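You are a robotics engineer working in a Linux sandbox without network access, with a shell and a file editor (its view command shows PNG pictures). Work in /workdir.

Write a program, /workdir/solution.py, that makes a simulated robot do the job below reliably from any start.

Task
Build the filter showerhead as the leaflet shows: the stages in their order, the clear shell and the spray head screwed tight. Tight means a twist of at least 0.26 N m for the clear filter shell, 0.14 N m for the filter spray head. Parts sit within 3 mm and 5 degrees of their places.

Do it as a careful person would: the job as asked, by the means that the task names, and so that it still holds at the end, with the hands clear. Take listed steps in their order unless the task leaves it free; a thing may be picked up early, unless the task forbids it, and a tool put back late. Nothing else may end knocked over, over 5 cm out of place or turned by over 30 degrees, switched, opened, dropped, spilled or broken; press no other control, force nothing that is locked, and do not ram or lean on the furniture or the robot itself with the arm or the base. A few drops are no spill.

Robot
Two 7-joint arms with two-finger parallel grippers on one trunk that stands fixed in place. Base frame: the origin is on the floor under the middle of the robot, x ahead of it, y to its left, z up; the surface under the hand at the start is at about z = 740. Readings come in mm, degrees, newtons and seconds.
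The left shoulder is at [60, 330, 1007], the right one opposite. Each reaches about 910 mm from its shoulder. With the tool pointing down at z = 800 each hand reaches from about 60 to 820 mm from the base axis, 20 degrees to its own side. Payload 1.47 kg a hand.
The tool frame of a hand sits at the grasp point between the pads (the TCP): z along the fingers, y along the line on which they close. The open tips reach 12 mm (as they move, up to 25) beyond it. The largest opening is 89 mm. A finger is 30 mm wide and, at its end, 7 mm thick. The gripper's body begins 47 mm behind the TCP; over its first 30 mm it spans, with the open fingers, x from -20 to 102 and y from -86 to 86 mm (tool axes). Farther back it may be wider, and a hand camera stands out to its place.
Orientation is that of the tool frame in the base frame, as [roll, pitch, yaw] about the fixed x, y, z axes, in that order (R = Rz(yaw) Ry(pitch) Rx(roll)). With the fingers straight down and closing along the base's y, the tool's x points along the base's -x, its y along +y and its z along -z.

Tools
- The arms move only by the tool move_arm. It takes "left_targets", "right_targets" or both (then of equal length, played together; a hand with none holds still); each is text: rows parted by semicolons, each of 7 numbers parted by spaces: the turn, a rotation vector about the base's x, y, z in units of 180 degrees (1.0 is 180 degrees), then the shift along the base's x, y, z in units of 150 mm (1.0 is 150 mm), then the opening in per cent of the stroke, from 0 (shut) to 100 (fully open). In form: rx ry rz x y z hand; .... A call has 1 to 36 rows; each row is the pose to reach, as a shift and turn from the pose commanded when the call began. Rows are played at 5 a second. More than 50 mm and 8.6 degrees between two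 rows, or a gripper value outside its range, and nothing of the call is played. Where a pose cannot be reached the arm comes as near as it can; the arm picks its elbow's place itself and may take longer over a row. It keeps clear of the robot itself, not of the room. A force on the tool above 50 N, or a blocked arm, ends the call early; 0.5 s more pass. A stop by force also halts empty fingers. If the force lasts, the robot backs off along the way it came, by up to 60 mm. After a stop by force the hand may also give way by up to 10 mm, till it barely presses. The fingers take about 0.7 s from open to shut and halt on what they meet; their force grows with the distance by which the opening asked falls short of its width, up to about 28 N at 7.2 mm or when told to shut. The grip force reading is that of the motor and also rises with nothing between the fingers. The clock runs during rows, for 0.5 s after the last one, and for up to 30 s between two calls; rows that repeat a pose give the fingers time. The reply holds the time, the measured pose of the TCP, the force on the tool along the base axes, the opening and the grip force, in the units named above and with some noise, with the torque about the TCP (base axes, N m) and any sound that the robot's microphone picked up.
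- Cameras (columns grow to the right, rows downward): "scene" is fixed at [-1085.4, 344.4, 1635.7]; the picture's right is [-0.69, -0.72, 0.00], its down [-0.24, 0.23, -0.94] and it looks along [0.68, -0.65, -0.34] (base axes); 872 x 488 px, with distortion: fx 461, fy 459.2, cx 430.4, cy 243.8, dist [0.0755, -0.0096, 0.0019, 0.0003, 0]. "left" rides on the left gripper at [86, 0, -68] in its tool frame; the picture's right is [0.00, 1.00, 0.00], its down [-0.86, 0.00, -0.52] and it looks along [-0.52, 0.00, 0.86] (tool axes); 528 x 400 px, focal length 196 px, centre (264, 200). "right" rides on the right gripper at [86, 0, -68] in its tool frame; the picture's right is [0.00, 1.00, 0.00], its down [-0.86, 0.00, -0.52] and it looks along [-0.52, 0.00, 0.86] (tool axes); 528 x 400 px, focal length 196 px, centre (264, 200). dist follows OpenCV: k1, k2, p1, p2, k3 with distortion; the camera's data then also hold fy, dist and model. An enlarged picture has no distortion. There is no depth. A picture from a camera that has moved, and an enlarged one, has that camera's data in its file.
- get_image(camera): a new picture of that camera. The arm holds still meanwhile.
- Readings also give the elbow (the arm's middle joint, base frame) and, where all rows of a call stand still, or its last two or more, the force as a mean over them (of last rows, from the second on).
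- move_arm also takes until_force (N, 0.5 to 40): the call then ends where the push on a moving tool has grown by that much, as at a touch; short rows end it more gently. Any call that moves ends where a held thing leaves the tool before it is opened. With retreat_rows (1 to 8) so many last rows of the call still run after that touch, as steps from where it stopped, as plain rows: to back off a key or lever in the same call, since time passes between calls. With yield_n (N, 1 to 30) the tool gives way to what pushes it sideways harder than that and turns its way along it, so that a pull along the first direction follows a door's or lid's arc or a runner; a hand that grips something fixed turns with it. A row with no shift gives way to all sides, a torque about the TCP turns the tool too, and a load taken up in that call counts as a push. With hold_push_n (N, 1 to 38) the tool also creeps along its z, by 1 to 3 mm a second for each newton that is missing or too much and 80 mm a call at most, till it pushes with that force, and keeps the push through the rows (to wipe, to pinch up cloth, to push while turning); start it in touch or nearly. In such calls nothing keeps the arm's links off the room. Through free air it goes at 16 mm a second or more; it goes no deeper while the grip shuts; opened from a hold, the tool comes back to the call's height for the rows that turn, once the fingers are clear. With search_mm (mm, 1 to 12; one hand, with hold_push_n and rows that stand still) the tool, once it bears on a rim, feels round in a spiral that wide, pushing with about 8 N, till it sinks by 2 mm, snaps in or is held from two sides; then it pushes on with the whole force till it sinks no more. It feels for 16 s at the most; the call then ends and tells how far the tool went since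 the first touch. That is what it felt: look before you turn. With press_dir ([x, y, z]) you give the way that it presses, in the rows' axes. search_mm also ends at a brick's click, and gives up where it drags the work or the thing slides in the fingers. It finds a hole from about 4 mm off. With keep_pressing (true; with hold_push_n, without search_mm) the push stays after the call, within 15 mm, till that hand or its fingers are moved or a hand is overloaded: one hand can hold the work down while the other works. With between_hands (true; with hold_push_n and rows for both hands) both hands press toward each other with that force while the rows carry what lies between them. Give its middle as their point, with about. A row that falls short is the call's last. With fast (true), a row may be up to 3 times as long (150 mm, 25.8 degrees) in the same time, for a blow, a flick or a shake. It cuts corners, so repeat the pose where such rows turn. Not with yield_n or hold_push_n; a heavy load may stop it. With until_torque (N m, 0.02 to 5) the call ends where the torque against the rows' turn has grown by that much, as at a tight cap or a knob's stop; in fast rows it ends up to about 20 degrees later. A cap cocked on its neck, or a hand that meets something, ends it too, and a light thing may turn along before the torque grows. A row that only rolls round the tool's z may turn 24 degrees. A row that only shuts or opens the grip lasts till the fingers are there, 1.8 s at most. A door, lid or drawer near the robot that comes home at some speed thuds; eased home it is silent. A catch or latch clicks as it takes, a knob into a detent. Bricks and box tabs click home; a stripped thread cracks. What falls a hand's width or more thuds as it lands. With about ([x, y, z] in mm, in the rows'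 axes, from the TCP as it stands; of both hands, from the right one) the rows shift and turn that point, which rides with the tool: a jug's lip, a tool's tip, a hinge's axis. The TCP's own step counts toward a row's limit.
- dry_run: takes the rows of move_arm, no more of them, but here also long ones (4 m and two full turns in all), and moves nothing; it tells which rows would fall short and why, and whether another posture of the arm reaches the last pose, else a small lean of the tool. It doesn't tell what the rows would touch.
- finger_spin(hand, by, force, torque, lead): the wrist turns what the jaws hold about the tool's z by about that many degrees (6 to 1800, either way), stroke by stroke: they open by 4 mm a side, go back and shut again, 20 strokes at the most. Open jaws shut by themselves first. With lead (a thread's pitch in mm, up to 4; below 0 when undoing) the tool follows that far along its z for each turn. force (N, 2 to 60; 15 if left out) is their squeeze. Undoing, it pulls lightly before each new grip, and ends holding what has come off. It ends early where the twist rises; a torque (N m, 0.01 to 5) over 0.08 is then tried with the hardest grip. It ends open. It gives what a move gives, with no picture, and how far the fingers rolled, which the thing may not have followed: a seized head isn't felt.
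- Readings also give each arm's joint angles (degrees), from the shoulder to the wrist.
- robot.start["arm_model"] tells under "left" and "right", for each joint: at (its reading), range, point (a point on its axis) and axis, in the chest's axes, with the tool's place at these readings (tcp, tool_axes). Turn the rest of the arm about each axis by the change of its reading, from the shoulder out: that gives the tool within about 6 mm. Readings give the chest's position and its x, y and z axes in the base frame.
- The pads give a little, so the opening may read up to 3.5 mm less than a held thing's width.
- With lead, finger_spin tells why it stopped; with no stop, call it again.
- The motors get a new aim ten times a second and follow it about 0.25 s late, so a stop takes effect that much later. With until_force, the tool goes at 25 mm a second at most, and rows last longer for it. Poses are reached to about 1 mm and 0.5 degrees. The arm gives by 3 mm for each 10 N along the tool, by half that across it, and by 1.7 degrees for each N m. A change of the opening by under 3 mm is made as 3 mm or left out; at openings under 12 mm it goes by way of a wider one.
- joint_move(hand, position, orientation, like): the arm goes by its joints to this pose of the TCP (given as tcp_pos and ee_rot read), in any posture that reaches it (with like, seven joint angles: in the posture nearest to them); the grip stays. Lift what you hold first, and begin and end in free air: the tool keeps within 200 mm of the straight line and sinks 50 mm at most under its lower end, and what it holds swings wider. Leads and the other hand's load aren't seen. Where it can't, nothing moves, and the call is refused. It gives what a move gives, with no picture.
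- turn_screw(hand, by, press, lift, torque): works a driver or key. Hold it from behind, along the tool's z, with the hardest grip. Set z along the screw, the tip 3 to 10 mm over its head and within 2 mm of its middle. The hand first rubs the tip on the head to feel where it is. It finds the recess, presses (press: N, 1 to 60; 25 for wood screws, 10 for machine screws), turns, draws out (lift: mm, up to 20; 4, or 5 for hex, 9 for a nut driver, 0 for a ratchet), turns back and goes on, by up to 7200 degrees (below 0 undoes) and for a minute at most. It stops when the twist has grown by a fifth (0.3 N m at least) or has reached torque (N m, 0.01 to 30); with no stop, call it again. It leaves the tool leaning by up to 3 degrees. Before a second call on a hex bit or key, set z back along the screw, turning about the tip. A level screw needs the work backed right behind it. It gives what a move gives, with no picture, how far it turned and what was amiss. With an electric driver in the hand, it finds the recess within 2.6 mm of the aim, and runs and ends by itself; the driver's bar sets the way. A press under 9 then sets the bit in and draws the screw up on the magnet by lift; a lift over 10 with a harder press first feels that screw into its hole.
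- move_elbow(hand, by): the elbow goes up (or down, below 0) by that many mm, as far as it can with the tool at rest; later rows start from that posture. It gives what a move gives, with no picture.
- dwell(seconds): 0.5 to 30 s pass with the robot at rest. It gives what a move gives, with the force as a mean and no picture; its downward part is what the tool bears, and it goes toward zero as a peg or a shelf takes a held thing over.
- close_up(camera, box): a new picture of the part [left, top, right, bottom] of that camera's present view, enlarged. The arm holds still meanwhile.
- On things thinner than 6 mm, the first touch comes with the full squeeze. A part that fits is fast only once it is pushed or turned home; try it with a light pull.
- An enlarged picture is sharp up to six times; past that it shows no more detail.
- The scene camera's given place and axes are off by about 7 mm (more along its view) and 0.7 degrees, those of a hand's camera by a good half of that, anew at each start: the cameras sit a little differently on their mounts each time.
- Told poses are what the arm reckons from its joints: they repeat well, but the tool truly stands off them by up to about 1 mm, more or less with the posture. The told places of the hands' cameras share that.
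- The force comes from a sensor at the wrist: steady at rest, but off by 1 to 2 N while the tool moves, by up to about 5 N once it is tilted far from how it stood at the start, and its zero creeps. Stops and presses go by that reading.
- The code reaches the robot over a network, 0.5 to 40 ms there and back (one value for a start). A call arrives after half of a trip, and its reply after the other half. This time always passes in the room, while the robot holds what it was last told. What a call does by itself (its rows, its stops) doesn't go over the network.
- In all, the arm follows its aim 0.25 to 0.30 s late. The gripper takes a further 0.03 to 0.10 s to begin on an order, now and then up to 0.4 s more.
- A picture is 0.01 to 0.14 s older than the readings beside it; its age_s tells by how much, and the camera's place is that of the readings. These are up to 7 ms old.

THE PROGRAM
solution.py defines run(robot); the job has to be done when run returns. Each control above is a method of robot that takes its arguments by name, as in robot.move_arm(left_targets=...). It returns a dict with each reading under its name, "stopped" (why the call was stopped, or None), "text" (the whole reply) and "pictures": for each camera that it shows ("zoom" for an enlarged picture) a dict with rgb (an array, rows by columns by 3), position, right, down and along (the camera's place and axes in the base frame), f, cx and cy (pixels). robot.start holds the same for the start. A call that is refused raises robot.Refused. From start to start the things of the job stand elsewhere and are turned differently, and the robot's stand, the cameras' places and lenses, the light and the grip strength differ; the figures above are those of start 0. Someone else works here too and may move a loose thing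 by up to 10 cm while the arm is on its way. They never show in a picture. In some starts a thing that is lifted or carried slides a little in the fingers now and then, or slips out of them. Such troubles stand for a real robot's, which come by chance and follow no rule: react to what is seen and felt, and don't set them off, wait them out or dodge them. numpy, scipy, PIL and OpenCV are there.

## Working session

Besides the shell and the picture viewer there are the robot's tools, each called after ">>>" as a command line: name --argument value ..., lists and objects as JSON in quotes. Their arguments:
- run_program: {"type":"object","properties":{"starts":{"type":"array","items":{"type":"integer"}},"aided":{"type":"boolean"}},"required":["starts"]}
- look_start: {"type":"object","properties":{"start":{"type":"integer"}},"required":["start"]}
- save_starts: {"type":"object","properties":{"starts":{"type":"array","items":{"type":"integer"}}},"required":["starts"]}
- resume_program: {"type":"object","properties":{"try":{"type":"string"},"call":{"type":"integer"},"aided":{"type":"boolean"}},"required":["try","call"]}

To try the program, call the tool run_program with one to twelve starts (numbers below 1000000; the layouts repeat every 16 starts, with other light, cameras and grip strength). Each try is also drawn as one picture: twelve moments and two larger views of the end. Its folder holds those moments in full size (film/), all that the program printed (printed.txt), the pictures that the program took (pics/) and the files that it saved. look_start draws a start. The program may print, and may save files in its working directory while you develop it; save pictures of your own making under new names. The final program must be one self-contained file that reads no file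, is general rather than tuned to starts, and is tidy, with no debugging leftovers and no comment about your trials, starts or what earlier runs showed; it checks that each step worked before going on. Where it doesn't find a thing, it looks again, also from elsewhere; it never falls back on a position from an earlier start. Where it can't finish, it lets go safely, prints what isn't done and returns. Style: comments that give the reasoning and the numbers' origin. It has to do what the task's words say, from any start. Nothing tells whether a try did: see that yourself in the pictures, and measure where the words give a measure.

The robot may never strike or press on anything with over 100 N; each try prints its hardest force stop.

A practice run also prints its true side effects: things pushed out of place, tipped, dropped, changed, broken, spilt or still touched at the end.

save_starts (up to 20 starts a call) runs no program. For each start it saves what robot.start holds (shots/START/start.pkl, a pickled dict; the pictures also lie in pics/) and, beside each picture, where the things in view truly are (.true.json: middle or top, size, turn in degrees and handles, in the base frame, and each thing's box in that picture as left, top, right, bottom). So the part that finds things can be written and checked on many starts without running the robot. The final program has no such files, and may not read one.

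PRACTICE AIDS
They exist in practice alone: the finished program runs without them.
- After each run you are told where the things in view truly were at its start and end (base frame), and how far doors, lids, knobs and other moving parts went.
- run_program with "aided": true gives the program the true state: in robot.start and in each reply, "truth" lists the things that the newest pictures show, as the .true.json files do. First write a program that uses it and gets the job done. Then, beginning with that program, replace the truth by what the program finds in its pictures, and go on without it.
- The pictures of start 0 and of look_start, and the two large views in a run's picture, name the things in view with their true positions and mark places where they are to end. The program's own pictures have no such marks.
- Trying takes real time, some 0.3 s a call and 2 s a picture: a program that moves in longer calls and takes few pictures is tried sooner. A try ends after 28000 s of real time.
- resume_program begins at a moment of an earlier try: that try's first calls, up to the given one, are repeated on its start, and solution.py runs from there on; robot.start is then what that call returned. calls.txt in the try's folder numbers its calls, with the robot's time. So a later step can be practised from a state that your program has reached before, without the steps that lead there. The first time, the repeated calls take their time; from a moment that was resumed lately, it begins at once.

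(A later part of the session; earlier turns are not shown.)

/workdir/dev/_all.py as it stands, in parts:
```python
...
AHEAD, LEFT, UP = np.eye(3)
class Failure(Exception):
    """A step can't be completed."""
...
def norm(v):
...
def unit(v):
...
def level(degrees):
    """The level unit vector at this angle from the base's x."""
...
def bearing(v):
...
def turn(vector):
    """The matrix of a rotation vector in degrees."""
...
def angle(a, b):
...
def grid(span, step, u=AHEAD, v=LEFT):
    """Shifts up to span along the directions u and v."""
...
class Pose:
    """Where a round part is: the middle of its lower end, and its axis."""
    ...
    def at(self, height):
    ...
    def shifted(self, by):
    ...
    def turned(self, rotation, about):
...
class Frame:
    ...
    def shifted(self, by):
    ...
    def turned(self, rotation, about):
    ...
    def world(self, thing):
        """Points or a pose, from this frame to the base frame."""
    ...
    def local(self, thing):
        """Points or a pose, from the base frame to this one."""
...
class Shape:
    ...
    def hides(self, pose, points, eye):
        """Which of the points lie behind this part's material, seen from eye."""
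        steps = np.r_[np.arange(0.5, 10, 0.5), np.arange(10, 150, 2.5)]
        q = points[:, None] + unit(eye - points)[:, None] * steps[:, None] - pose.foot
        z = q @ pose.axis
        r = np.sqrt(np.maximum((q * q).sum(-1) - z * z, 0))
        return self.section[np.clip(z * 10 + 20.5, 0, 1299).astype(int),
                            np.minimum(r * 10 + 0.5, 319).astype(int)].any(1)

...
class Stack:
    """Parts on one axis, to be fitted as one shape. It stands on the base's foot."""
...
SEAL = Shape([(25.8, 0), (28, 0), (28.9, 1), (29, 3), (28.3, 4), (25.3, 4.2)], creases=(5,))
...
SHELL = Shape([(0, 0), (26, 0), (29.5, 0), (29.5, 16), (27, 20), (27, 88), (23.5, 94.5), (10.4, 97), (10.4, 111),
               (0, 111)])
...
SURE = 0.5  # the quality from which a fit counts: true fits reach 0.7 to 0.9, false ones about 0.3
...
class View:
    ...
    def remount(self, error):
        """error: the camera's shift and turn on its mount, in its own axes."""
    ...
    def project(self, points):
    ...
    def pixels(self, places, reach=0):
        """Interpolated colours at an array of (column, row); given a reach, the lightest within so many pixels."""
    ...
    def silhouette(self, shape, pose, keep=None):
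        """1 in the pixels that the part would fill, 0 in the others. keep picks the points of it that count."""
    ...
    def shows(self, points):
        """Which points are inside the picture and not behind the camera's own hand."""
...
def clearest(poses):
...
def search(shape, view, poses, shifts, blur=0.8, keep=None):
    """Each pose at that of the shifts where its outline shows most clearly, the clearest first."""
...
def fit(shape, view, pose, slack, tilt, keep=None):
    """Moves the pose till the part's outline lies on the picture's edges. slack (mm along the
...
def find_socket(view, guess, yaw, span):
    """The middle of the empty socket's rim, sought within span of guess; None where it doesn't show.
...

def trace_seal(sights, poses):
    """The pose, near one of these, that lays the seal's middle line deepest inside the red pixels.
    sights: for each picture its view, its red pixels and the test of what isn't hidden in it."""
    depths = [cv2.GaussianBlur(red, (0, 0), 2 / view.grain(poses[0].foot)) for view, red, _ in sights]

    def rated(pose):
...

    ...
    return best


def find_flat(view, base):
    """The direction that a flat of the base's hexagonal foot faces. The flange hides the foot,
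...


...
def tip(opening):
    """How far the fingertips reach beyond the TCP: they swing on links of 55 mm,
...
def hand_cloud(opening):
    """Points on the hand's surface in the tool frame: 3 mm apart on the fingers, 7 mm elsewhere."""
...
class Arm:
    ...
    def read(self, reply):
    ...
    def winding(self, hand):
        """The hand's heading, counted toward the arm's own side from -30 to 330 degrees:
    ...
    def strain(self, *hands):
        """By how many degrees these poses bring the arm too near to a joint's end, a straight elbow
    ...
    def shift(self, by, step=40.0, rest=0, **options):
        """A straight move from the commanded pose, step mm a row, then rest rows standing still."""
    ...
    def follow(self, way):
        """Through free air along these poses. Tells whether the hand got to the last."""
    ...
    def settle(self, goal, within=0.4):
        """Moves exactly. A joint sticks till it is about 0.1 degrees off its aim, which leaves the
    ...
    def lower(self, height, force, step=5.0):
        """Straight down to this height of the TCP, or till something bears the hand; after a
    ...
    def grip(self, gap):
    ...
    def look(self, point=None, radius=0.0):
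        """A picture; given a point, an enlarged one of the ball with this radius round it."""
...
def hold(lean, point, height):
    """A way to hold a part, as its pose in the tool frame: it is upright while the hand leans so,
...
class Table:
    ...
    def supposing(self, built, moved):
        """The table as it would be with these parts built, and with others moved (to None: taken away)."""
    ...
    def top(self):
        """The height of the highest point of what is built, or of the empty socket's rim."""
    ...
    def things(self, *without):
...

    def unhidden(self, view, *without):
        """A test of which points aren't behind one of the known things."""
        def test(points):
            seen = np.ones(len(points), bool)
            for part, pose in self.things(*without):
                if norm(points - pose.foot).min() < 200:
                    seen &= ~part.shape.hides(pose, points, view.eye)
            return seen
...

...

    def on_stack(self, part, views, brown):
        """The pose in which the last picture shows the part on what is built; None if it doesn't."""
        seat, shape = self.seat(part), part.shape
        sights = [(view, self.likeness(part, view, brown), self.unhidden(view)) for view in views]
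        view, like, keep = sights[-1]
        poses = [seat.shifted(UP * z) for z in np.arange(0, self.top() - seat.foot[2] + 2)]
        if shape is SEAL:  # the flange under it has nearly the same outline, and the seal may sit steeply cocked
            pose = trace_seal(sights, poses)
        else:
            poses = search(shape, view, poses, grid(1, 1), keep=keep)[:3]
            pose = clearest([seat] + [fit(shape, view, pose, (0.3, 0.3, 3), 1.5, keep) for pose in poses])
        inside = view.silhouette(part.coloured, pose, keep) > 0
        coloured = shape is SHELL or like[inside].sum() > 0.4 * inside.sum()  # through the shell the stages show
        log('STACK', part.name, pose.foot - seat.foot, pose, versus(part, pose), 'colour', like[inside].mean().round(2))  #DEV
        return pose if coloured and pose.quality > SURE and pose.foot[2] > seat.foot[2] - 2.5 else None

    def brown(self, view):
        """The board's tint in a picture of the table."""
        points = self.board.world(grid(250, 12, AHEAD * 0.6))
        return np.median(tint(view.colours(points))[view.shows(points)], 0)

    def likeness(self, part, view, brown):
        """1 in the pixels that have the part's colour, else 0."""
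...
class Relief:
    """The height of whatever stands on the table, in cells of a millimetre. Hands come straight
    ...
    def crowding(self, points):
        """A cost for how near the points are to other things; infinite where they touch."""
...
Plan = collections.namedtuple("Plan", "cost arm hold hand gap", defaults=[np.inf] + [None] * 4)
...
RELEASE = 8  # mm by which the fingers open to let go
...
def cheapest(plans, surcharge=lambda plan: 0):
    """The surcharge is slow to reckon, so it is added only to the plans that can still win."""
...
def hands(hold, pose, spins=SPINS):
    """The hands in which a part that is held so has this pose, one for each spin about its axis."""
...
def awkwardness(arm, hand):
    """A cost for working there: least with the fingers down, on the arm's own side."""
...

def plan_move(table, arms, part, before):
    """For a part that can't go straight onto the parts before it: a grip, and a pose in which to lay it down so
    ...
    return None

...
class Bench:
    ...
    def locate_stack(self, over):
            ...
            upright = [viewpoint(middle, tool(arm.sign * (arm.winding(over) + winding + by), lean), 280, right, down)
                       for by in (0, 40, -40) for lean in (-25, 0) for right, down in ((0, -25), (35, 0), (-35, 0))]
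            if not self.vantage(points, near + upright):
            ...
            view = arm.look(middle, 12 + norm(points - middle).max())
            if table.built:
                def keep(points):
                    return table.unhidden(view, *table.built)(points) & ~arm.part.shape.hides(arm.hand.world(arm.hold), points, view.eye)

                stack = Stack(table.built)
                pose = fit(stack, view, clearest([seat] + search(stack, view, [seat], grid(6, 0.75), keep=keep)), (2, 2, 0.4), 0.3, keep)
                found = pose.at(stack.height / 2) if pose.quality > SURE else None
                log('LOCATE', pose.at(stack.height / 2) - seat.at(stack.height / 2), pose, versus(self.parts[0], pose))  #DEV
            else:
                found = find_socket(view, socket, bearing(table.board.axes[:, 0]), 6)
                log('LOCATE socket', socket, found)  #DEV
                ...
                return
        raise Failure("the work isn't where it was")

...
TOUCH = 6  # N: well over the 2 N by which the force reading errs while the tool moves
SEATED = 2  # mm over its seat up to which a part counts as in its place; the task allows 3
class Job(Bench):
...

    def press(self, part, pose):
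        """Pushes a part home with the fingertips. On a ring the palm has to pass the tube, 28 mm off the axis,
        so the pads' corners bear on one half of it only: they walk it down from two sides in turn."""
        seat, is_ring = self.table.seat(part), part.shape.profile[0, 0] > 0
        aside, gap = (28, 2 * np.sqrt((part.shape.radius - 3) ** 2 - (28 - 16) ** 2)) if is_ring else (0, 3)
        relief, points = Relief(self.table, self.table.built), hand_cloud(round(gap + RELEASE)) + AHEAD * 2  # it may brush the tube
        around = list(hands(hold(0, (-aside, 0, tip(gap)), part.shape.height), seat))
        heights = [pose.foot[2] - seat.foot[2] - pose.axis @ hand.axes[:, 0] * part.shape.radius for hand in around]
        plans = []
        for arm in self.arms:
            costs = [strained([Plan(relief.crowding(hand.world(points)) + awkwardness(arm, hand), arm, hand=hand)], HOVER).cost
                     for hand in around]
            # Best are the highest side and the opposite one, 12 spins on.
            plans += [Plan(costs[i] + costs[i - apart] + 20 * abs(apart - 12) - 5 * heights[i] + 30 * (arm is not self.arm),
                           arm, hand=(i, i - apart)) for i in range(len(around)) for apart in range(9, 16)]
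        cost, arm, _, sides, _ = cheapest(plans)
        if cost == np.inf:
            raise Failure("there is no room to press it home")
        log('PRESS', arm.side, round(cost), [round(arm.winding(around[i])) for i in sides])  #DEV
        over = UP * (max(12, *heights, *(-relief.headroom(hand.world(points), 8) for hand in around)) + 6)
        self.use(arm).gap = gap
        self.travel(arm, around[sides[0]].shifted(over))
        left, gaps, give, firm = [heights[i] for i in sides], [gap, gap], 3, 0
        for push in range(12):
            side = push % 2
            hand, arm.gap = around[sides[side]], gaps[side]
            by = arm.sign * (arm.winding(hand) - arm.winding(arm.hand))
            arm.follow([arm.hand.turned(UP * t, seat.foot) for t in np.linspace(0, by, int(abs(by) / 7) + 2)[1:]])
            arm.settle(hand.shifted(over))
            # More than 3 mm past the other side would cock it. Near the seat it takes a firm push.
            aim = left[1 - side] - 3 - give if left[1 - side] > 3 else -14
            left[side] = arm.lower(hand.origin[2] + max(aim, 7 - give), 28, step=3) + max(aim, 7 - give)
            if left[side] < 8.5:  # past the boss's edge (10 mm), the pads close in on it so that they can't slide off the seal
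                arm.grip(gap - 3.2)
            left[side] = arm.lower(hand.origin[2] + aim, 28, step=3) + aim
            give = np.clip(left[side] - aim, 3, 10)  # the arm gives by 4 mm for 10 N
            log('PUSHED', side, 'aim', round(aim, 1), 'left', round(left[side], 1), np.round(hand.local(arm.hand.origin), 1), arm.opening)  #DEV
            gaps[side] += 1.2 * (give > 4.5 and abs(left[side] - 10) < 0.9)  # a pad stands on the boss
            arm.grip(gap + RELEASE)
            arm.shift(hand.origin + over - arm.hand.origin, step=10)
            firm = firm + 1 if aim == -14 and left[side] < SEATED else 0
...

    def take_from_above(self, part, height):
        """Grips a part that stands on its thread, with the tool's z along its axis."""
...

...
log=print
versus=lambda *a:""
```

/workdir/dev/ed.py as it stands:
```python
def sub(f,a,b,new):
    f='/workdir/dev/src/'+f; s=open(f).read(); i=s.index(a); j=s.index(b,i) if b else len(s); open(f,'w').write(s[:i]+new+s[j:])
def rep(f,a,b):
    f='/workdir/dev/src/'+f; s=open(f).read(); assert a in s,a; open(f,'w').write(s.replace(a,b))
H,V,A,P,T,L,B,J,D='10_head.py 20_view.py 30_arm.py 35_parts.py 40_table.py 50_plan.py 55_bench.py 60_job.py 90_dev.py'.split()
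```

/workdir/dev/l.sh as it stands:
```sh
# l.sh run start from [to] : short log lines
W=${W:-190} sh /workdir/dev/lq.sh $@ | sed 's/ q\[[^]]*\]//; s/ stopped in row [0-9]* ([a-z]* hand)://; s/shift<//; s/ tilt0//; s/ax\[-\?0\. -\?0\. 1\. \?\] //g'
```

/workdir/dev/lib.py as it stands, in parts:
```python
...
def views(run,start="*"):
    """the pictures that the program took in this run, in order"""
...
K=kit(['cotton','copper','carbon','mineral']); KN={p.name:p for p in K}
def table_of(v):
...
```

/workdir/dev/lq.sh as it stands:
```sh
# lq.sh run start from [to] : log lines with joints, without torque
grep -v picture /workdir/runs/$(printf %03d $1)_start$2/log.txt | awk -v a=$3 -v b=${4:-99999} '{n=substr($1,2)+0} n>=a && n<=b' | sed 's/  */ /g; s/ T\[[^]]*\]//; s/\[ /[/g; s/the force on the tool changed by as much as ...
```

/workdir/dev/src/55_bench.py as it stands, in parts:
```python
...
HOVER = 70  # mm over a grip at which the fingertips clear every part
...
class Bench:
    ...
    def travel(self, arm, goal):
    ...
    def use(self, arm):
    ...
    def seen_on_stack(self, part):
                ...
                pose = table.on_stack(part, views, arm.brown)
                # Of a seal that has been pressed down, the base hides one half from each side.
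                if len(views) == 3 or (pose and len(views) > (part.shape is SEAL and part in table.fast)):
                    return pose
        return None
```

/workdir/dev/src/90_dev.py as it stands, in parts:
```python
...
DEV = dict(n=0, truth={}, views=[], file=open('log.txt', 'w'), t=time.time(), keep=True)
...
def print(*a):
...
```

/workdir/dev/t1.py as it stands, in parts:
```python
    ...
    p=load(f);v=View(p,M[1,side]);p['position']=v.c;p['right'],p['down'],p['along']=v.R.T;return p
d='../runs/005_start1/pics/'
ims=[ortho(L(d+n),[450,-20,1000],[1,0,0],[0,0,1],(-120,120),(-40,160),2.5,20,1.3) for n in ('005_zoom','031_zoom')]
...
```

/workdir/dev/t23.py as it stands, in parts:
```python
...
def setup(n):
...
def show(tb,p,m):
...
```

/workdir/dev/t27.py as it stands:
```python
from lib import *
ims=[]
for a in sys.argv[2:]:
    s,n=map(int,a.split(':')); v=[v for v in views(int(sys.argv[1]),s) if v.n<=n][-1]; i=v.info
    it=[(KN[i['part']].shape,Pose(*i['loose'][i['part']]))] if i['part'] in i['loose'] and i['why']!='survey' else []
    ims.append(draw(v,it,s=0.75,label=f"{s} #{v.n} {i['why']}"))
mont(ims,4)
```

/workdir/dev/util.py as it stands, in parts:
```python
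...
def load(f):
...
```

```bash
cd /workdir/dev && cat > t29.py <<'E'
import pickle,glob,re,sys,numpy as np
for r in sys.argv[1:]:
  for d in sorted(glob.glob(f'/workdir/runs/0{r}_start*')):
    V=pickle.load(open(d+'/views.pkl','rb')); L=open(d+'/log.txt').read()
    vs=[v for v in V if v['why']=='seen_on_stack' and v['part']=='seal' and abs(np.subtract(v['truths']['seal']['centre'],v['truths']['base']['centre'])[:2]).max()<20]
    if not vs: continue
    f=lambda v:f"{(np.subtract(v['truths']['seal']['centre'],v['truths']['base']['centre'])+[0,0,29]).astype(int)} t{v['truths']['seal']['tilt']}"
    P=[(int(n),a,l) for n,a,l in re.findall(r'#(\d+) PUSHED \d aim (\S+) left (\S+)',L)]
    nx=[v for v in vs if P and v['n']>P[0][0]]
    print(d[-11:].replace('_start',':'),f(vs[0]),' '.join(f"{l}" for n,a,l in P if nx and n<nx[0]['n']),'->',nx and f(nx[0]))
E
python t29.py 49 52 54
```

```text
049:32 [ 0  0 10] t4 -0.0 0.6 -> [ 0 -1  2] t4
049:34 [ 0  0 11] t5 -0.8 0.9 -> [0 0 6] t9
049:35 [-1  0 10] t5 0.8 -1.3 -> [0 0 0] t0
049:36 [ 0  0 10] t6 2.4 0.1 -1.8 -> [-1  0  3] t7
049:37 [ 0  0 12] t4 2.9 -3.9 0.9 -> [1 1 0] t1
049:39 [ 0  0 11] t5 7.3 6.0 1.6 -0.2 -0.7 -> [1 0 0] t0
049:40 [ 0  0 12] t5 8.1 5.2 2.3 1.6 1.2 1.0 1.2 1.1 -0.0 1.1 1.6 1.1 -> [1 1 0] t0
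049:42 [ 1  0 10] t5 4.2 1.4 0.4 0.2 -> [1 0 0] t0
049:44 [ 0  0 12] t4 8.8 17.3 6.2 3.3 1.3 0.3 0.9 -> [1 1 0] t0
049:45 [ 0  0 10] t6 4.1 0.7 -0.2 -4.4 -> [0 1 0] t0
049:46 [ 0  0 12] t3 9.2 6.1 2.3 -0.1 0.2 -> [1 0 0] t0
052:48 [ 0  0 11] t5 4.0 0.3 -0.3 1.0 -> [1 1 0] t0
052:49 [ 0  0 11] t4 3.5 0.2 -4.9 0.8 -> [1 0 0] t1
052:50 [ 0  0 12] t2 9.6 8.0 7.7 2.1 0.1 0.6 -> [1 0 0] t0
052:54 [ 1 -1 11] t5 8.4 3.8 1.2 0.9 1.3 -> [1 0 0] t0
052:57 [ 1  0 11] t2 10.2 8.0 7.0 2.9 -2.4 -0.6 -> [1 0 0] t1
052:59 [ 0  0 11] t2 -2.0 2.1 -> [-4  0  9] t21
052:60 [ 0  0 11] t3 10.2 6.5 5.4 2.7 -0.4 -0.6 -> [ 1 -1  0] t0
052:61 [ 0  0 10] t4 3.2 -0.1 -0.7 -0.2 -> [0 1 0] t0
052:63 [ 0  0 12] t1 9.1 4.5 1.2 -0.3 0.6 -> [1 0 0] t0
054:64 [ 0  0 10] t5 1.2 -0.5 -> [1 0 1] t3
054:65 [ 1  0 12] t3 7.6 2.7 1.0 -0.0 -> [0 0 0] t0
054:66 [ 0  0 11] t2 9.8 5.3 8.4 2.0 0.7 0.2 -> [0 0 0] t0
054:67 [ 0 -1 12] t3 9.0 4.8 2.2 0.1 -0.3 -> [1 0 0] t0
054:68 [ 0  0 10] t5 1.4 -0.1 -> [1 0 1] t2
054:69 [ 0  0 10] t5 3.5 0.4 0.8 0.7 -> [1 0 0] t0
054:71 [ 0  0 11] t4 4.2 1.1 -0.3 -0.4 -> [1 0 0] t0
054:72 [ 0  0 11] t3 3.7 10.2 3.4 1.3 -3.3 2.4 -3.3 -5.1 -> [-1  0  8] t16
054:73 [ 0  0 10] t4 -1.3 0.4 -> [0 0 1] t1
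054:75 [ 2  0 12] t3 14.4 5.2 1.7 -1.7 0.4 -> [ 0 -1  8] t16
054:77 [0 1 9] t10 4.3 1.0 -0.3 -0.5 -> [1 0 0] t0
054:79 [-1  0  9] t6 1.6 1.4 -> [1 1 0] t0
```

```bash
cd /workdir/dev && python t27.py 54 75:143 75:145 75:158 75:210 75:213 75:236 72:412 72:414
```

```text
(no output)
```

View /workdir/dev/a.png

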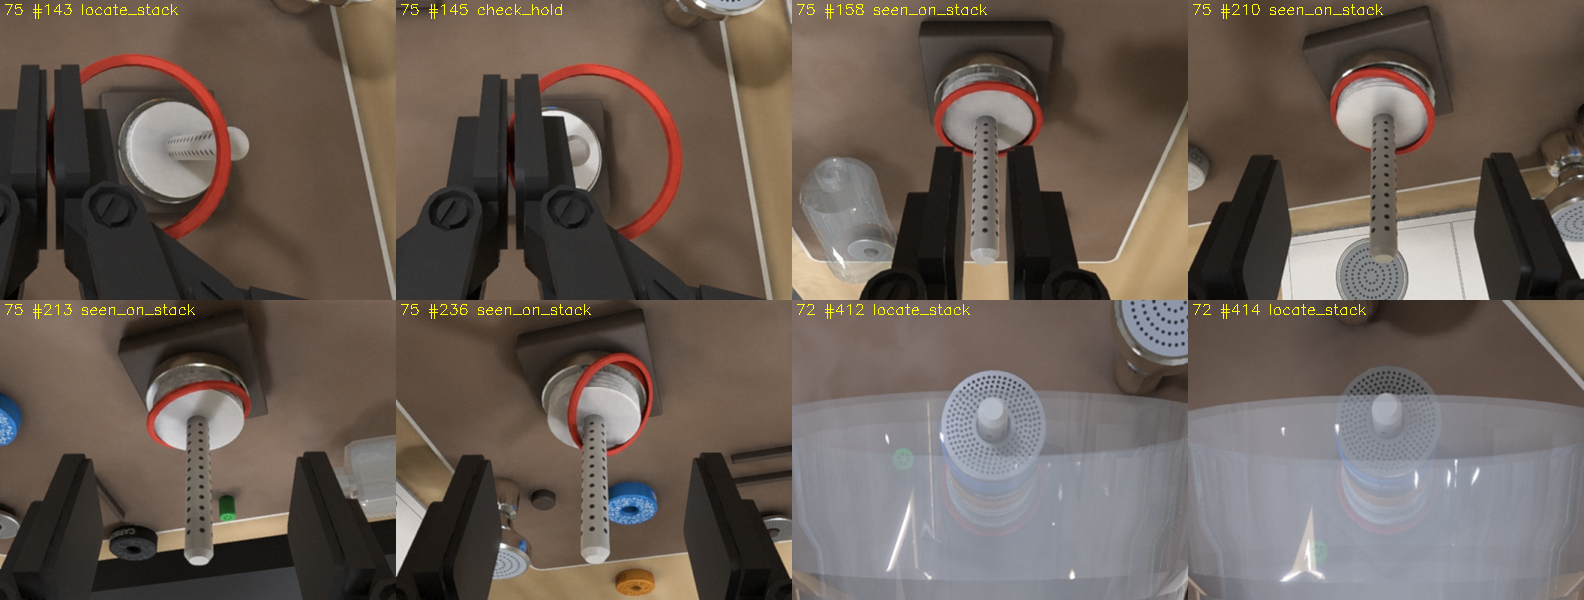

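```bash
cd /workdir/dev && for a in "68 327 331" "68 354 356" "68 381 383" "68 493 497" "71 541 545"; do sh l.sh 54 $a | grep -v -E 'PRINT|PLACING' | cut -c1-130; echo; done; grep -h -E "INSPECT (shell|restr)" ../runs/054_start68/log.txt | cut -c1-200; grep -c PRESS ../runs/05[24]*/log.txt | tr '\n' ' ' | sed 's/..\/runs\///g; s/\/log.txt//g'
```

```text
#327 grip<pick<fetch r t624 p[634.2 -215.1 774.5] w180 tilt12 F[-0.4 0.5 0.2] op53.2 g26.0
#328 pick<fetch r t625 p[633.7 -215.7 793.9] w180 tilt12 F[0. 0.2 -1. ] op53.2 g25.7
#329 follow<travel<vantage<locate_stack r t628 p[645.3 -207.9 843.5] w150 tilt15 F[-0.1 0.3 -0.1] op0.0 g21.1 the held thing left 
#330 grip<let_go r t630 p[645.6 -208. 843.9] w150 tilt15 F[-0.2 0.3 0.2] op70.0 g0.1
#331 let_go r t632 p[645.2 -208.3 913.3] w150 tilt15 F[0.1 0.6 -0.1] op70.0 g0.0

#354 pick<fetch r t688 p[641.2 -214.8 794.5] w167 tilt12 F[-0.1 0.7 -0.8] op52.8 g25.4
#355 follow<travel<vantage<locate_stack r t691 p[652.3 -207.1 849.7] w137 tilt15 F[0. 0.7 -0.3] op0.0 g20.2 the held thing left th
#356 grip<let_go r t693 p[652.3 -206.9 849.8] w137 tilt15 F[-0.2 0.9 -0.1] op69.6 g0.0

#381 pick<fetch r t754 p[639. -195.8 794.7] w154 tilt12 F[0.1 0.8 -1. ] op53.5 g25.3
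#382 follow<travel<vantage<locate_stack r t757 p[642.1 -195.4 827.8] w148 tilt13 F[-1.1 0.8 2. ] op0.0 g20.7 the held thing left t
#383 grip<let_go r t759 p[642.5 -195.4 826.6] w148 tilt13 F[-0.1 1. -0.3] op70.0 g0.0

#493 grip<pick<fetch r t986 p[431.3 -201.4 781.8] w90 F[-0.1 0.7 -0.1] op13.2 g25.7
#494 pick<fetch r t987 p[431.5 -201. 802.3] w90 F[-0.1 0.5 -0.2] op13.2 g25.8
#495 follow<travel<vantage<locate_stack r t989 p[508.2 -141.6 877.3] w90 F[0. 0.6 -0.2] op0.0 g21.6 the held thing left the tool
#496 grip<let_go r t991 p[508.4 -141.5 877.5] w90 F[0. 0.6 -0.2] op28.8 g0.1
#497 let_go r t992 p[507.8 -141.8 947.1] w90 F[0.2 0.5 -0.3] op28.8 g0.0

#541 grip<pick<fetch r t1261 p[369.8 -21.5 774.8] w-3 tilt1 F[1.6 -1. 0.8] op44.7 g28.2
#542 pick<fetch r t1262 p[369.9 -21.6 794.6] w-3 tilt1 F[1.4 -0.6 0.4] op44.7 g27.9
#543 follow<travel<vantage<locate_stack r t1265 p[474. -51.9 869.9] w46 tilt8 F[1.4 -1.5 0.4] op0.0 g19.3 the held thing left the 
#544 grip<let_go r t1267 p[474. -51.7 870.3] w46 tilt8 F[1.4 -1.1 0.7] op61.2 g0.1
#545 let_go r t1269 p[473.8 -51.6 939.6] w46 tilt8 F[1.5 -0.9 0.6] op61.2 g0.2

#321 INSPECT shell [ 709.2 -214.7  776.4] ax[-1.   -0.   -0.03] q0.94 -> [ 709.8 -215.2  777.1] ax[-1.   -0.   -0.03] q0.72 ERR[ 0.3 -0.4 -0.6] true tilt 92 yaw -93.0
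#347 INSPECT shell [ 714.7 -198.   775.9] ax[-0.98 -0.22 -0.01] q0.87 -> [ 715.4 -198.4  777. ] ax[-0.98 -0.21 -0.03] q0.76 ERR[ 0.2 -0.3 -0.7] true tilt 92 yaw -80.0
#374 INSPECT shell [ 706.2 -161.2  775.9] ax[-0.89 -0.45 -0.01] q0.92 -> [ 707.  -161.7  777.2] ax[-0.9  -0.45 -0.03] q0.68 ERR[ 0.3 -0.4 -0.5] true tilt 92 yaw -113.0
#401 INSPECT shell [ 692.  -135.6  776.1] ax[-0.89 -0.45 -0.02] q0.94 -> [ 692.6 -135.9  777.4] ax[-0.9  -0.45 -0.03] q0.76 ERR[ 1.  -0.7 -0.3] true tilt 92 yaw 118.0
#485 INSPECT restrictor [ 430.3 -200.6  747.2] ax[-0.  0.  1.] q0.92 -> [ 431.3 -200.9  747.2] ax[ 0. -0.  1.] q0.95 ERR[ 0.3  0.1 -0.8] true tilt 0 yaw -105.0
#579 INSPECT restrictor [ 475.1 -182.1  747.1] ax[-0. -0.  1.] q0.48 -> [ 476.  -176.5  747.1] ax[-0.  0.  1.] q0.34 ERR[-0.   3.5  1.1] true tilt 90 yaw -105.0
#694 INSPECT restrictor [ 478.1 -183.5  747.1] ax[0. 0. 1.] q0.46 -> [ 476.4 -176.1  747.1] ax[-0. -0.  1.] q0.45 ERR[0.4 3.9 1.1] true tilt 90 yaw -105.0
052_start48:1 052_start49:1 052_start50:1 052_start54:1 052_start55:0 052_start57:8 052_start59:5 052_start60:3 052_start61:1 052_start63:1 054_start64:2 054_start65:1 054_start66:1 054_start67:2 054_start68:1 054_start69:1 054_start71:9 054_start72:3 054_start73:1 054_start75:2 054_start77:1 054_start79:2 
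```

```bash
cd /workdir/dev && cp -r src src_054 && cat > /tmp/e.py <<'E'
from ed import *
rep(V,'''        steps = np.r_[np.arange(0.5, 10, 0.5), np.arange(10, 150, 2.5)]
        q = points[:, None] + unit(eye - points)[:, None] * steps[:, None] - pose.foot
''','''        rays, size = unit(eye - points), np.hypot(self.radius, self.height / 2)
        entry = np.maximum(((pose.at(self.height / 2) - points) * rays).sum(1) - size, 0)
        steps = entry[:, None] + np.r_[np.arange(0.5, 10, 0.5), np.arange(10, 2 * size, 2.5)]
        q = points[:, None] + rays[:, None] * steps[..., None] - pose.foot
''')
rep(T,'''    def unhidden(self, view, *without):
        """A test of which points aren't behind one of the known things."""
        def test(points):
            seen = np.ones(len(points), bool)
            for part, pose in self.things(*without):
                if norm(points - pose.foot).min() < 200:
''','''    def unhidden(self, view, *without):
        """A test of which points aren't behind one of the known things."""
        def test(points):
            seen = np.ones(len(points), bool)
            for part, pose in self.things(*without):
                if norm(np.cross(pose.at(part.shape.height / 2) - view.eye, unit(points - view.eye))).min() < 70:
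''')
rep(T,'''    def on_stack(self, part, views, brown):''','''    def drift(self, view):
        """How far from its noted place a close picture shows what is built; None if it doesn't show."""
        stack, seat, keep = Stack(self.built), self.seat(self.built[0]), self.unhidden(view, *self.built)
        pose = fit(stack, view, clearest([seat] + search(stack, view, [seat], grid(6, 0.75), keep=keep)), (2, 2, 0.4), 0.3, keep)
        middle = max(stack.height / 2, 44) if self.built[2:] else 44  # the boss's top, while it is bare
        log('LOCATE', pose.at(middle) - seat.at(middle), pose, versus(self.built[0], pose))  #DEV
        return pose.at(middle) - seat.at(middle) if pose.quality > 0.8 * SURE else None

    def on_stack(self, part, views, brown):''')
sub(B,'''            if table.built:
                def keep(points):''','''        raise Failure("the work isn't where it was")''','''            if table.built:
                drift = table.supposing(table.built, {arm.part: arm.part and arm.hand.world(arm.hold)}).drift(view)
            else:
                found = find_socket(view, socket, bearing(table.board.axes[:, 0]), 6)
                drift = None if found is None else found - socket
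                log('LOCATE socket', socket, found)  #DEV
            if drift is not None:
                table.board = table.board.shifted(drift * [1, 1, 0])
                return
''')
rep(B,"for right, down in ((0, -25), (35, 0), (-35, 0))]","for right, down in ((0, -25), (0, -34), (35, 0), (-35, 0))]")
E
PYTHONPATH=. python /tmp/e.py
cat > t30.py <<'E'
from lib import *
import _all; Q=[]; _all.log=lambda *a:Q.append(a)
name=sys.argv[1]; R=[]
for r in map(int,sys.argv[2:]):
  for d in sorted(glob.glob(f'/workdir/runs/0{r}_start*')):
    s=int(d.split('start')[1]); VV=[v for v in views(r,s) if v.info['why']=='seen_on_stack' and v.info['part']==name][:7]
    for v in VV:
        tb=table_of(v); p=KN[name]; T=v.info['truths']; k=name.split()[0 if 'stage' in name else -1]
        t=T[k]; rel=np.subtract(t['centre'],T['base']['centre'])
        if norm(rel[:2])>5: continue
        true=rel[2]+61-p.seat-p.shape.height/2; o=[]
        for al in (0,1):
            if al:
                d=tb.supposing(tb.built,{p:tb.seat(p)}).drift(v); q=Q[-1][2].quality
                if d is not None: v.eye=v.eye-d
            P=tb.on_stack(p,[v],v.info['brown']); P=Q[-1][3]
            o+=[P.foot[2]-tb.seat(p).foot[2]-true,angle(P.axis,UP)-t['tilt']]
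        R.append(o+[q,true])
        if abs(o[2])>2 or abs(o[3])>4.1 or q<.5: print(r,s,v.n,np.round(R[-1],1),t['tilt'])
R=np.array(R); print(len(R),'rms',np.sqrt((R**2).mean(0)),'min q',R[:,4].min()); S=R[R[:,5]<1]; print('seated',S.mean(0),S.std(0))
E
export OMP_NUM_THREADS=1; python -c "import lib"; (python t30.py seal 54 > o1 2>&1 & sleep 2; python t30.py seal 52 >o2 2>&1; wait); cat o1 o2
```

```text
54 64 121 [-5.4  8.  -3.9  2.6  0.8  9.9] 5
54 64 145 [-1.9  2.1 -3.9  4.1  0.9  0.9] 3
54 64 148 [-6.4 14.  -6.9 12.3  0.8  0.9] 3
54 64 168 [-3.9  7.1 -3.9  8.1  0.9 -0.1] 0
54 64 171 [-2.4  9.1 -2.9  6.7  0.8 -0.1] 0
54 65 135 [ 0.1  1.5 -6.4  7.8  0.8 11.9] 3
54 65 180 [-2.9 10.  -2.9  6.1  0.9 -0.1] 0
54 65 183 [-2.9  7.3 -2.9  7.1  0.9 -0.1] 0
54 66 203 [-2.4  8.5 -2.9  5.4  0.8 -0.1] 0
54 66 206 [-3.9 10.  -3.9  9.1  0.9 -0.1] 0
54 67 172 [-7.4 16.3 -2.9  6.3  0.8 -0.1] 0
54 67 175 [-4.9 11.  -3.4  6.3  0.9 -0.1] 0
54 67 197 [-4.9 11.2 -3.9  8.   0.8 -0.1] 0
54 67 200 [-3.9 10.  -3.9  8.1  0.9 -0.1] 0
54 68 131 [-2.9  8.  -3.4  6.   0.8  9.9] 5
54 68 153 [-2.9  4.3 -4.9  7.5  0.9  0.9] 2
54 68 156 [-3.4  8.  -4.9  6.5  0.9  0.9] 2
54 69 135 [-1.9  5.8 -3.9  5.8  0.7  9.9] 5
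54 69 178 [-3.9  9.8 -3.9  8.9  0.9 -0.1] 0
54 69 181 [-2.4  8.2 -2.9  5.1  0.7 -0.1] 0
54 71 136 [-3.4  3.1 -4.9  4.2  0.8 10.9] 4
54 71 179 [-0.9  8.5 -3.4  7.6  0.8 -0.1] 0
54 71 182 [-2.4  5.7 -3.9  8.1  0.8 -0.1] 0
54 71 205 [-4.4  8.2 -3.9  8.5  0.9 -0.1] 0
54 71 207 [-1.9  8.9 -4.9 10.2  0.8 -0.1] 0
54 71 210 [-6.4 13.6 -2.9  5.1  0.8 -0.1] 0
54 71 228 [ 0.1  6.  -2.9  5.4  0.8 -0.1] 0
54 72 88 [-5.4  4.  -5.4  5.5  0.8 10.9] 3
54 72 185 [-6.9 -0.8 -5.9 -0.7  0.8  7.9] 16
54 72 188 [-2.9  0.4 -3.4  3.4  0.7  7.9] 16
54 72 209 [-3.4  9.2 -1.9  4.1  0.8 -0.1] 0
54 72 212 [-3.4  6.1 -2.9  6.   0.9 -0.1] 0
54 72 235 [-4.9 10.  -3.4  8.1  0.8 -0.1] 0
54 72 238 [-3.4  8.1 -3.4  7.2  0.9 -0.1] 0
54 73 136 [-3.4  7.4 -4.9  7.4  0.8  9.9] 4
54 73 157 [-6.9 14.3 -6.4 10.7  0.8  0.9] 1
54 73 160 [-3.4  7.2 -3.9  5.3  0.8  0.9] 1
54 75 158 [ 2.1 -1.  -6.4 11.4  0.6 11.9] 3
54 75 210 [-4.4 -2.  -6.9 -1.   0.7  7.9] 16
54 75 213 [-1.9  5.1 -3.4  3.2  0.7  7.9] 16
54 77 142 [-3.4 -6.4 -4.4 -5.9  0.8  8.9] 10
54 77 183 [-2.4  8.6 -3.9  8.9  0.9 -0.1] 0
54 77 186 [-5.4 12.8 -4.9 10.6  0.9 -0.1] 0
54 79 158 [-3.4  5.7 -3.9  3.8  0.8  8.9] 6
54 79 181 [-5.4 13.4 -3.9  8.6  0.9 -0.1] 0
54 79 184 [-7.4 16.5 -3.9  8.9  0.8 -0.1] 0
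54 79 206 [-3.4  6.  -3.4  6.   0.8 -0.1] 0
54 79 209 [-3.4 13.  -3.9  9.1  0.9 -0.1] 0
50 rms [3.99 8.7  4.15 7.02 0.82 5.63] min q 0.6248096227645874
seated [-3.8   9.51 -3.78  7.47  0.84  0.08] [1.74 3.25 0.99 1.91 0.05 0.38]
52 48 257 [-5.4  8.3 -4.9  5.8  0.8 10.9] 5
52 48 305 [-3.4 10.4 -2.9  6.3  0.9 -0.1] 0
52 48 308 [-3.4  8.5 -2.9  6.1  0.7 -0.1] 0
52 49 215 [-3.9  8.  -3.9  6.2  0.7 10.9] 4
52 49 256 [-3.9  9.  -2.9  5.4  0.9 -0.1] 1
52 49 259 [-4.9  9.8 -4.9  9.8  0.7 -0.1] 1
52 50 257 [-1.9  6.7 -3.9  8.9  0.8 -0.1] 0
52 50 260 [-3.9  9.4 -3.9  8.6  0.9 -0.1] 0
52 54 184 [ 1.6 -1.4 -5.9  6.7  0.7 10.9] 5
52 54 234 [-4.9 10.4 -3.9  8.2  0.8 -0.1] 0
52 54 237 [-3.4 10.2 -2.9  5.1  0.9 -0.1] 0
52 57 299 [-1.9  6.1 -2.9  4.4  0.7 -0.1] 1
52 57 302 [-1.9  7.2 -2.9  6.2  0.9 -0.1] 1
52 57 326 [-2.9  6.3 -2.9  5.1  0.8 -0.1] 0
52 60 268 [ 0.1  8.2 -3.4  6.7  0.7 -0.1] 0
52 60 270 [-2.4  9.1 -2.9  6.   0.8 -0.1] 0
52 60 288 [-3.4  4.1 -3.9  4.5  0.8 -0.1] 0
52 61 244 [-3.9  8.2 -4.4  8.2  0.8  9.9] 4
52 61 295 [-3.9  9.1 -2.9  6.   0.9 -0.1] 0
52 63 242 [-5.4 11.  -4.9 10.   0.9 -0.1] 0
52 63 245 [-5.4 11.2 -2.9  6.   0.9 -0.1] 0
27 rms [3.5  7.89 3.33 6.07 0.81 6.37] min q 0.7152440547943115
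seated [-3.37  8.66 -3.21  6.35  0.82 -0.1 ] [1.37 1.86 1.04 2.12 0.06 0.  ]
```

```bash
cd /workdir/dev && cat > /tmp/e.py <<'E'
from ed import *
sub(V,'def trace_seal','def find_flat','''def trace_seal(sights, seat):
    """The pose of the seal round the base. sights: views and their red pixels. Each tells how high the red band
    runs on the side that faces it; the quality is the share of the two sides needed that has been seen."""
    heights, rows = np.arange(-5, 24, 0.25), [np.zeros(4)]
    for view, red in sights:
        for spoke in level(bearing(view.eye - seat.foot) + np.arange(-50, 51, 10)) * 27.1:
            points = seat.at(heights[:, None] + 2) + spoke
            band = view.shows(points).all() and red[tuple(view.project(points).astype(int).T[::-1])]
            if np.sum(band) > 8:
                rows.append([*spoke[:2], 1, heights @ band / band.sum()])
    *slope, height = np.linalg.lstsq(np.array(rows)[:, :3], np.array(rows)[:, 3], rcond=None)[0]
    return Pose(seat.at(height), UP - [*slope, 0], (len(rows) - 3) / 20)


''')
sub(T,'''        sights = [(view, self.likeness''','''    def brown(self''','''        if shape is SEAL:  # the flange under it has nearly the same outline, and the seal may sit steeply cocked
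            pose = trace_seal([(view, self.likeness(part, view, brown)) for view in views], seat)
            log('STACK', part.name, pose.foot - seat.foot, pose, versus(part, pose))  #DEV
            return pose if pose.quality > SURE else None
        view, keep = views[-1], self.unhidden(views[-1])
        poses = [seat.shifted(UP * z) for z in np.arange(0, self.top() - seat.foot[2] + 2)]
        poses = search(shape, view, poses, grid(1, 1), keep=keep)[:3]
        pose = clearest([seat] + [fit(shape, view, pose, (0.3, 0.3, 3), 1.5, keep) for pose in poses])
        inside = view.silhouette(part.coloured, pose, keep) > 0
        # Through the shell the stages show.
        coloured = shape is SHELL or self.likeness(part, view, brown)[inside].sum() > 0.4 * inside.sum()
        log('STACK', part.name, pose.foot - seat.foot, pose, versus(part, pose), coloured)  #DEV
        return pose if coloured and pose.quality > SURE and pose.foot[2] > seat.foot[2] - 2.5 else None

''')
E
PYTHONPATH=. python /tmp/e.py
cat > t31.py <<'E'
from lib import *
import _all; Q=[]; _all.log=lambda *a:Q.append(a)
R=[]; p=KN['seal']
for r in map(int,sys.argv[1:]):
  for d in sorted(glob.glob(f'/workdir/runs/0{r}_start*')):
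    s=int(d.split('start')[1]); VV=[v for v in views(r,s) if v.info['why']=='seen_on_stack' and v.info['part']=='seal'][:7]
    for pair in zip(VV,VV[1:]):
        if pair[1].n-pair[0].n>4: continue
        v=pair[1]; tb=table_of(v); T=v.info['truths']; t=T['seal']; rel=np.subtract(t['centre'],T['base']['centre'])
        if norm(rel[:2])>20: continue
        true=rel[2]+29; o=[]
        for al in (0,1):
            for w in pair:
                w.remount(w.info['mount'])
                if al:
                    d=tb.supposing(tb.built,{p:tb.seat(p)}).drift(w)
                    if d is not None: w.eye=w.eye-d
            tb.on_stack(p,pair,v.info['brown']); P=Q[-1][3]
            o+=[P.foot[2]-tb.seat(p).foot[2]-true,angle(P.axis,UP)-t['tilt']]
        R.append(o+[P.quality,true])
        if abs(o[2])>1.5 or abs(o[3])>2.5 or P.quality<.8: print(r,s,v.n,np.round(R[-1],1),t['tilt'])
R=np.array(R); S=R[(R[:,5]<1)&(R[:,4]>.5)]; print('seated',len(S),S.mean(0),S.std(0),abs(S).max(0))
E
export OMP_NUM_THREADS=1; python -c "import lib"; (python t31.py 54 > o1 2>&1 & sleep 2; python t31.py 49 52 >o2 2>&1; wait); cat o1 o2
```

```text
54 72 188 [0.3 0.5 0.6 3.4 1.  8. ] 16
54 75 239 [15.9 13.6 12.5 10.3  0.3  6. ] 43
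54 75 241 [-28.2  18.1 -24.3  16.    0.2   6. ] 43
seated 14 [0.96 3.04 0.03 0.76 1.   0.  ] [0.3  1.5  0.09 0.26 0.   0.  ] [1.37 6.17 0.18 1.3  1.   0.  ]
seated 21 [1.06 1.96 0.04 0.57 1.   0.  ] [0.35 1.13 0.1  0.41 0.   0.  ] [1.75 5.44 0.27 1.27 1.   0.  ]
```

```bash
cd /workdir/dev && export OMP_NUM_THREADS=1; sed -i "s/k=name.split()\[0 if 'stage' in name else -1\]/k=name.split()[0 if 'stage' in name else -1]; k=k if k!='screen' else min([q for q in T if q[:6]==k],key=lambda q:norm(T[q]['centre']-tb.seat(p).foot))/; s/if abs(o\[2\])>2 or/if 0 and abs(o[2])>2 or/" t30.py; (for p in 'lower screen' 'carbon stage' 'restrictor'; do echo $p; python t30.py "$p" 54; done > o1 2>&1 & sleep 2; for p in 'cotton stage' shell 'spray head'; do echo $p; python t30.py "$p" 54; done >o2 2>&1; wait); cat o1 o2
```

```text
lower screen
11 rms [0.85 0.54 0.61 0.52 0.77 0.  ] min q 0.7165490388870239
seated [0.8  0.49 0.53 0.5  0.77 0.  ] [0.3  0.22 0.32 0.16 0.04 0.  ]
carbon stage
11 rms [0.46 0.88 0.58 0.77 0.65 0.  ] min q 0.5981511473655701
seated [-0.09  0.81 -0.4   0.72  0.65  0.  ] [0.45 0.34 0.42 0.27 0.03 0.  ]
restrictor
9 rms [0.91 0.24 0.63 0.2  0.75 0.  ] min q 0.6452591419219971
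seated [0.79 0.21 0.53 0.16 0.75 0.  ] [0.45 0.11 0.35 0.13 0.07 0.  ]
cotton stage
11 rms [0.5  0.3  0.45 0.38 0.74 0.  ] min q 0.6832128763198853
seated [0.16 0.28 0.16 0.34 0.74 0.  ] [0.47 0.12 0.42 0.18 0.04 0.  ]
shell
18 rms [0.71 0.68 4.1  1.73 0.88 6.02] min q 0.5844329595565796
seated [ 0.51  0.79 -0.91  0.85  0.87 -0.5 ] [0.43 0.3  2.09 0.44 0.12 0.  ]
spray head
9 rms [0.76 0.14 1.7  0.17 0.76 0.5 ] min q 0.6618221998214722
seated [ 0.69  0.12  1.2   0.15  0.76 -0.5 ] [0.31 0.07 1.2  0.07 0.05 0.  ]
```

```bash
cd /workdir/dev && cat > /tmp/e.py <<'E'
from ed import *
sub(V,'def trace_seal','    *slope, height','''def trace_seal(sights, seat):
    """The pose of the seal round the base. sights: views, each with its red pixels and with how far off it shows the base.
    Each tells how high the red band runs on the side that faces it; it takes two for a full quality."""
    heights, rows = np.arange(-5, 24, 0.25), [np.zeros(4)]
    for view, red, drift in sights:
        for spoke in level(bearing(view.eye - seat.foot) + np.arange(-50, 51, 10)) * 27.1:
            points = seat.at(heights[:, None] + 2) + spoke + drift
            band = view.shows(points).all() and red[tuple(view.project(points).astype(int).T[::-1])]
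            if np.sum(band) > 8:
                rows.append([*spoke[:2], 1, heights @ band / band.sum()])
''')
rep(T,'''            pose = trace_seal([(view, self.likeness(part, view, brown)) for view in views], seat)
''','''            sights = [(view, self.likeness(part, view, brown), self.drift(view, {part: seat})) for view in views]
            pose = trace_seal([sight for sight in sights if sight[2] is not None], seat)
''')
sub(T,'    def drift(self','    def on_stack','''    def drift(self, view, before):
        """How far from its noted place a close picture shows what is built; None if it doesn't show.
        before: more parts that may be in front of it, with their poses."""
        stack, seat = Stack(self.built), self.seat(self.built[0])
        keep = self.supposing(self.built, before).unhidden(view, *self.built)
        pose = fit(stack, view, clearest([seat] + search(stack, view, [seat], grid(6, 0.75), keep=keep)), (2, 2, 0.4), 0.3, keep)
        middle = self.built[-1].seat / 2 + 44  # about the middle of its widest parts, where the fit is best
        log('LOCATE', pose.at(middle) - seat.at(middle), pose, versus(self.built[0], pose))  #DEV
        return pose.at(middle) - seat.at(middle) if pose.quality > 0.8 * SURE else None

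''')
rep(B,"drift = table.supposing(table.built, {arm.part: arm.part and arm.hand.world(arm.hold)}).drift(view)","drift = table.drift(view, {arm.part: arm.hand.world(arm.hold)})")
sub(B,'''                # Of a seal that has been pressed''','''        return None''','''                if pose or len(views) == 3:
                    return pose
''')
sub(J,'    def press(self','    def take_from_above','''    def press(self, part, pose):
        """Pushes a part home with the pads' corners, the hand leaning by the 35 degrees that let the tube pass the palm.
        A ring is pushed at two opposite points, then at the two between them, and so on: thus it can't cock."""
        table, seat = self.table, self.table.seat(part)
        gap = 2 * part.shape.radius - 6.4 if part.shape.profile[0, 0] else 3  # on the seal, 0.9 mm clear of the boss
        plan = plan_pressing(table, self.arms, part, pose, gap)
        if plan.cost == np.inf:
            raise Failure("there is no room to press it home")
        arm, sides = self.use(plan.arm), list(plan.hand)
        log('PRESS', arm.side, round(plan.cost), [round(arm.winding(hand)) for hand in sides], plan.hold)  #DEV
        left, step, firm = pose.foot[2] - seat.foot[2], 4, 0
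        over, arm.gap = UP * (max(left, 10) + 10), gap
        self.travel(arm, sides[0].shifted(over))
        for push in range(12):
            side = push % 2
            by = arm.sign * (arm.winding(sides[side]) - arm.winding(arm.hand))
            arm.follow([arm.hand.turned(UP * t, seat.foot) for t in np.linspace(0, by, int(abs(by) / 7) + 2)[1:]])
            if push < 2:
                drift = table.drift(arm.look(seat.at(left), 45), {part: seat.shifted(UP * left)}) if table.built else None
                sides[side] = sides[side].shifted(0 if drift is None else drift * [1, 1, 0])
            hand = sides[side]
            arm.settle(hand.shifted(over))
            aim = left - step if left > 7 else -14  # in steps, till all of the seal is past the boss's edge
            before, left = left, arm.lower(hand.origin[2] + aim, 28, step=3) + aim
            step += 1.5 * (before - left < 1.5)  # the arm gives by 3 mm for 10 N
            log('PUSHED', side, 'aim', round(aim, 1), 'left', round(left, 1), np.round(hand.local(arm.hand.origin - UP * left), 1), arm.opening)  #DEV
            arm.grip(2 * part.shape.radius + 2 * RELEASE)
            if part.shape is SEAL and left > 12.8:  # it lies off centre on the boss's top: the open fingers slide it to the middle
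                arm.lower(hand.origin[2] + 6, TOUCH, step=3)
                arm.grip(2 * part.shape.radius - 0.5)
                arm.grip(2 * part.shape.radius + RELEASE)
            arm.shift(hand.origin + over - arm.hand.origin, step=10)
            firm = firm + 1 if aim == -14 and left < SEATED else 0
            if firm == 2:
                table.fast.append(part)
                return
            arm.gap = gap + 0.4 * max(push - 3, 0) * (left > 9)  # a pad may be standing on the boss
        raise Failure("it doesn't go home")

''')
rep(L,'''def plan_move(''','''def plan_pressing(table, arms, part, pose, gap):
    """Two hands, about a quarter turn apart, that bear on the seated part. The first is set to meet its highest side."""
    relief, points, plans = Relief(table, table.built), hand_cloud(round(2 * part.shape.radius + 2 * RELEASE)), []
    for arm, way in itertools.product(arms, (-1, 1)):
        corner = hold(36 * way, (16 * way, 0, tip(gap)), part.shape.height)
        around = sorted(hands(corner, table.seat(part)), key=arm.winding)
        costs = [relief.crowding(hand.world(points)) + 2 * arm.strain(hand, hand.shifted(UP * HOVER)) for hand in around]
        for i, j in itertools.permutations(range(len(around)), 2):
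            if 4 <= abs(i - j) <= 6:
                cost = max(costs[min(i, j):max(i, j) + 1]) - 15 * abs(i - j) + awkwardness(arm, around[i])
                plans.append(Plan(cost - 300 * abs(pose.axis @ around[i].axes[:, 1]), arm, corner, (around[i], around[j])))
    return cheapest(plans)


def plan_move(''')
E
PYTHONPATH=. python /tmp/e.py; cat > t32.py <<'E'
from t23 import *
for n in map(int,sys.argv[1:]):
    tb,arms=setup(n); o=[]
    for k,w in ((1,0),(1,45),(1,90),(1,135),(0,0),(3,0),(9,0)):
        p=K[k]; t=tb.supposing(K[:k],{p:None}); g=plan_pressing(t,arms,p,Pose(t.seat(p).foot,turn(level(w)*5)@UP),2*p.shape.radius-6.4 if p.shape.profile[0,0] else 3)
        o.append(f"{g.cost:.0f}"+(f"{g.arm.side[0]}{'-+'[int(g.hold.axis[0]<0)]}{g.arm.winding(g.hand[0]):.0f}/{g.arm.winding(g.hand[1]):.0f}" if g.arm else ''))
    print(n,*o,flush=True)
E
export OMP_NUM_THREADS=1; python -c "import lib"; (python t32.py 0 1 2 3 4 5 6 7 > o1 2>&1 &  sleep 2; python t32.py 8 9 10 11 12 13 14 15 > o2 2>&1; wait); cat o1 o2
```

```text
0 -63r-195/285 -59r+105/15 -62r+105/15 -60r-195/285 -75r+15/105 -66r-195/285 -74r+15/105
1 -50r-15/105 -50r-105/15 -52r-105/15 -48r-15/105 -73l+180/270 -73l+180/90 -73l+0/90
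2 -74r+30/120 -78r+120/30 -75r+120/30 -77r+30/120 -77r+180/270 -77r+165/75 -76r+195/285
3 -73l+180/270 -71r+105/15 -74l+105/15 -72l+105/15 -72l+195/285 -73l+180/270 -73l-15/105
4 inf inf inf inf -52r+0/90 -15r-180/255 -45r-45/120
5 -71r+15/105 -70r+105/15 -72r+105/15 -68r+15/105 -75r+180/90 -75r+180/90 -75r+180/90
6 -73r+15/105 -75r+135/45 -75r+105/15 -75r+45/135 -74r+180/90 -73r+15/105 -74r+180/90
7 inf inf inf inf -58r+15/90 -49r-15/105 -61r-180/270
8 -41l+0/75 -40l+75/0 -43l+75/0 -34l+0/75 -74r+180/90 -74r+180/270 -74r+0/90
9 -59l-15/105 -56l-15/105 -61l-105/15 -58l-105/15 -69l+15/105 -72l+15/105 -62l-180/270
10 -70l+15/105 -68l+15/105 -72l+105/15 -69l+105/15 -74l+180/270 -74l+180/270 -74l+15/105
11 -29r-0/90 -28r+105/15 -32r-90/0 -26r+15/105 -74r+180/90 -74r+180/270 -74r+180/90
12 -27r+30/90 -25r+90/30 -32r+90/30 -30r+30/90 -52r-180/270 -53r+15/90 -47r-45/120
13 -40r-15/90 -39r-105/15 -44r-90/15 -38r-15/90 -74l+180/90 -74l+180/90 -74l+0/90
14 -73r+15/105 -72r+105/15 -74r+105/15 -70r+15/105 -73r+15/105 -73r+15/105 -73r+15/105
15 -47l-0/90 -42l-90/0 -49l-90/0 -42l-90/0 -73l+0/90 -73l+15/105 -73l+0/90
```

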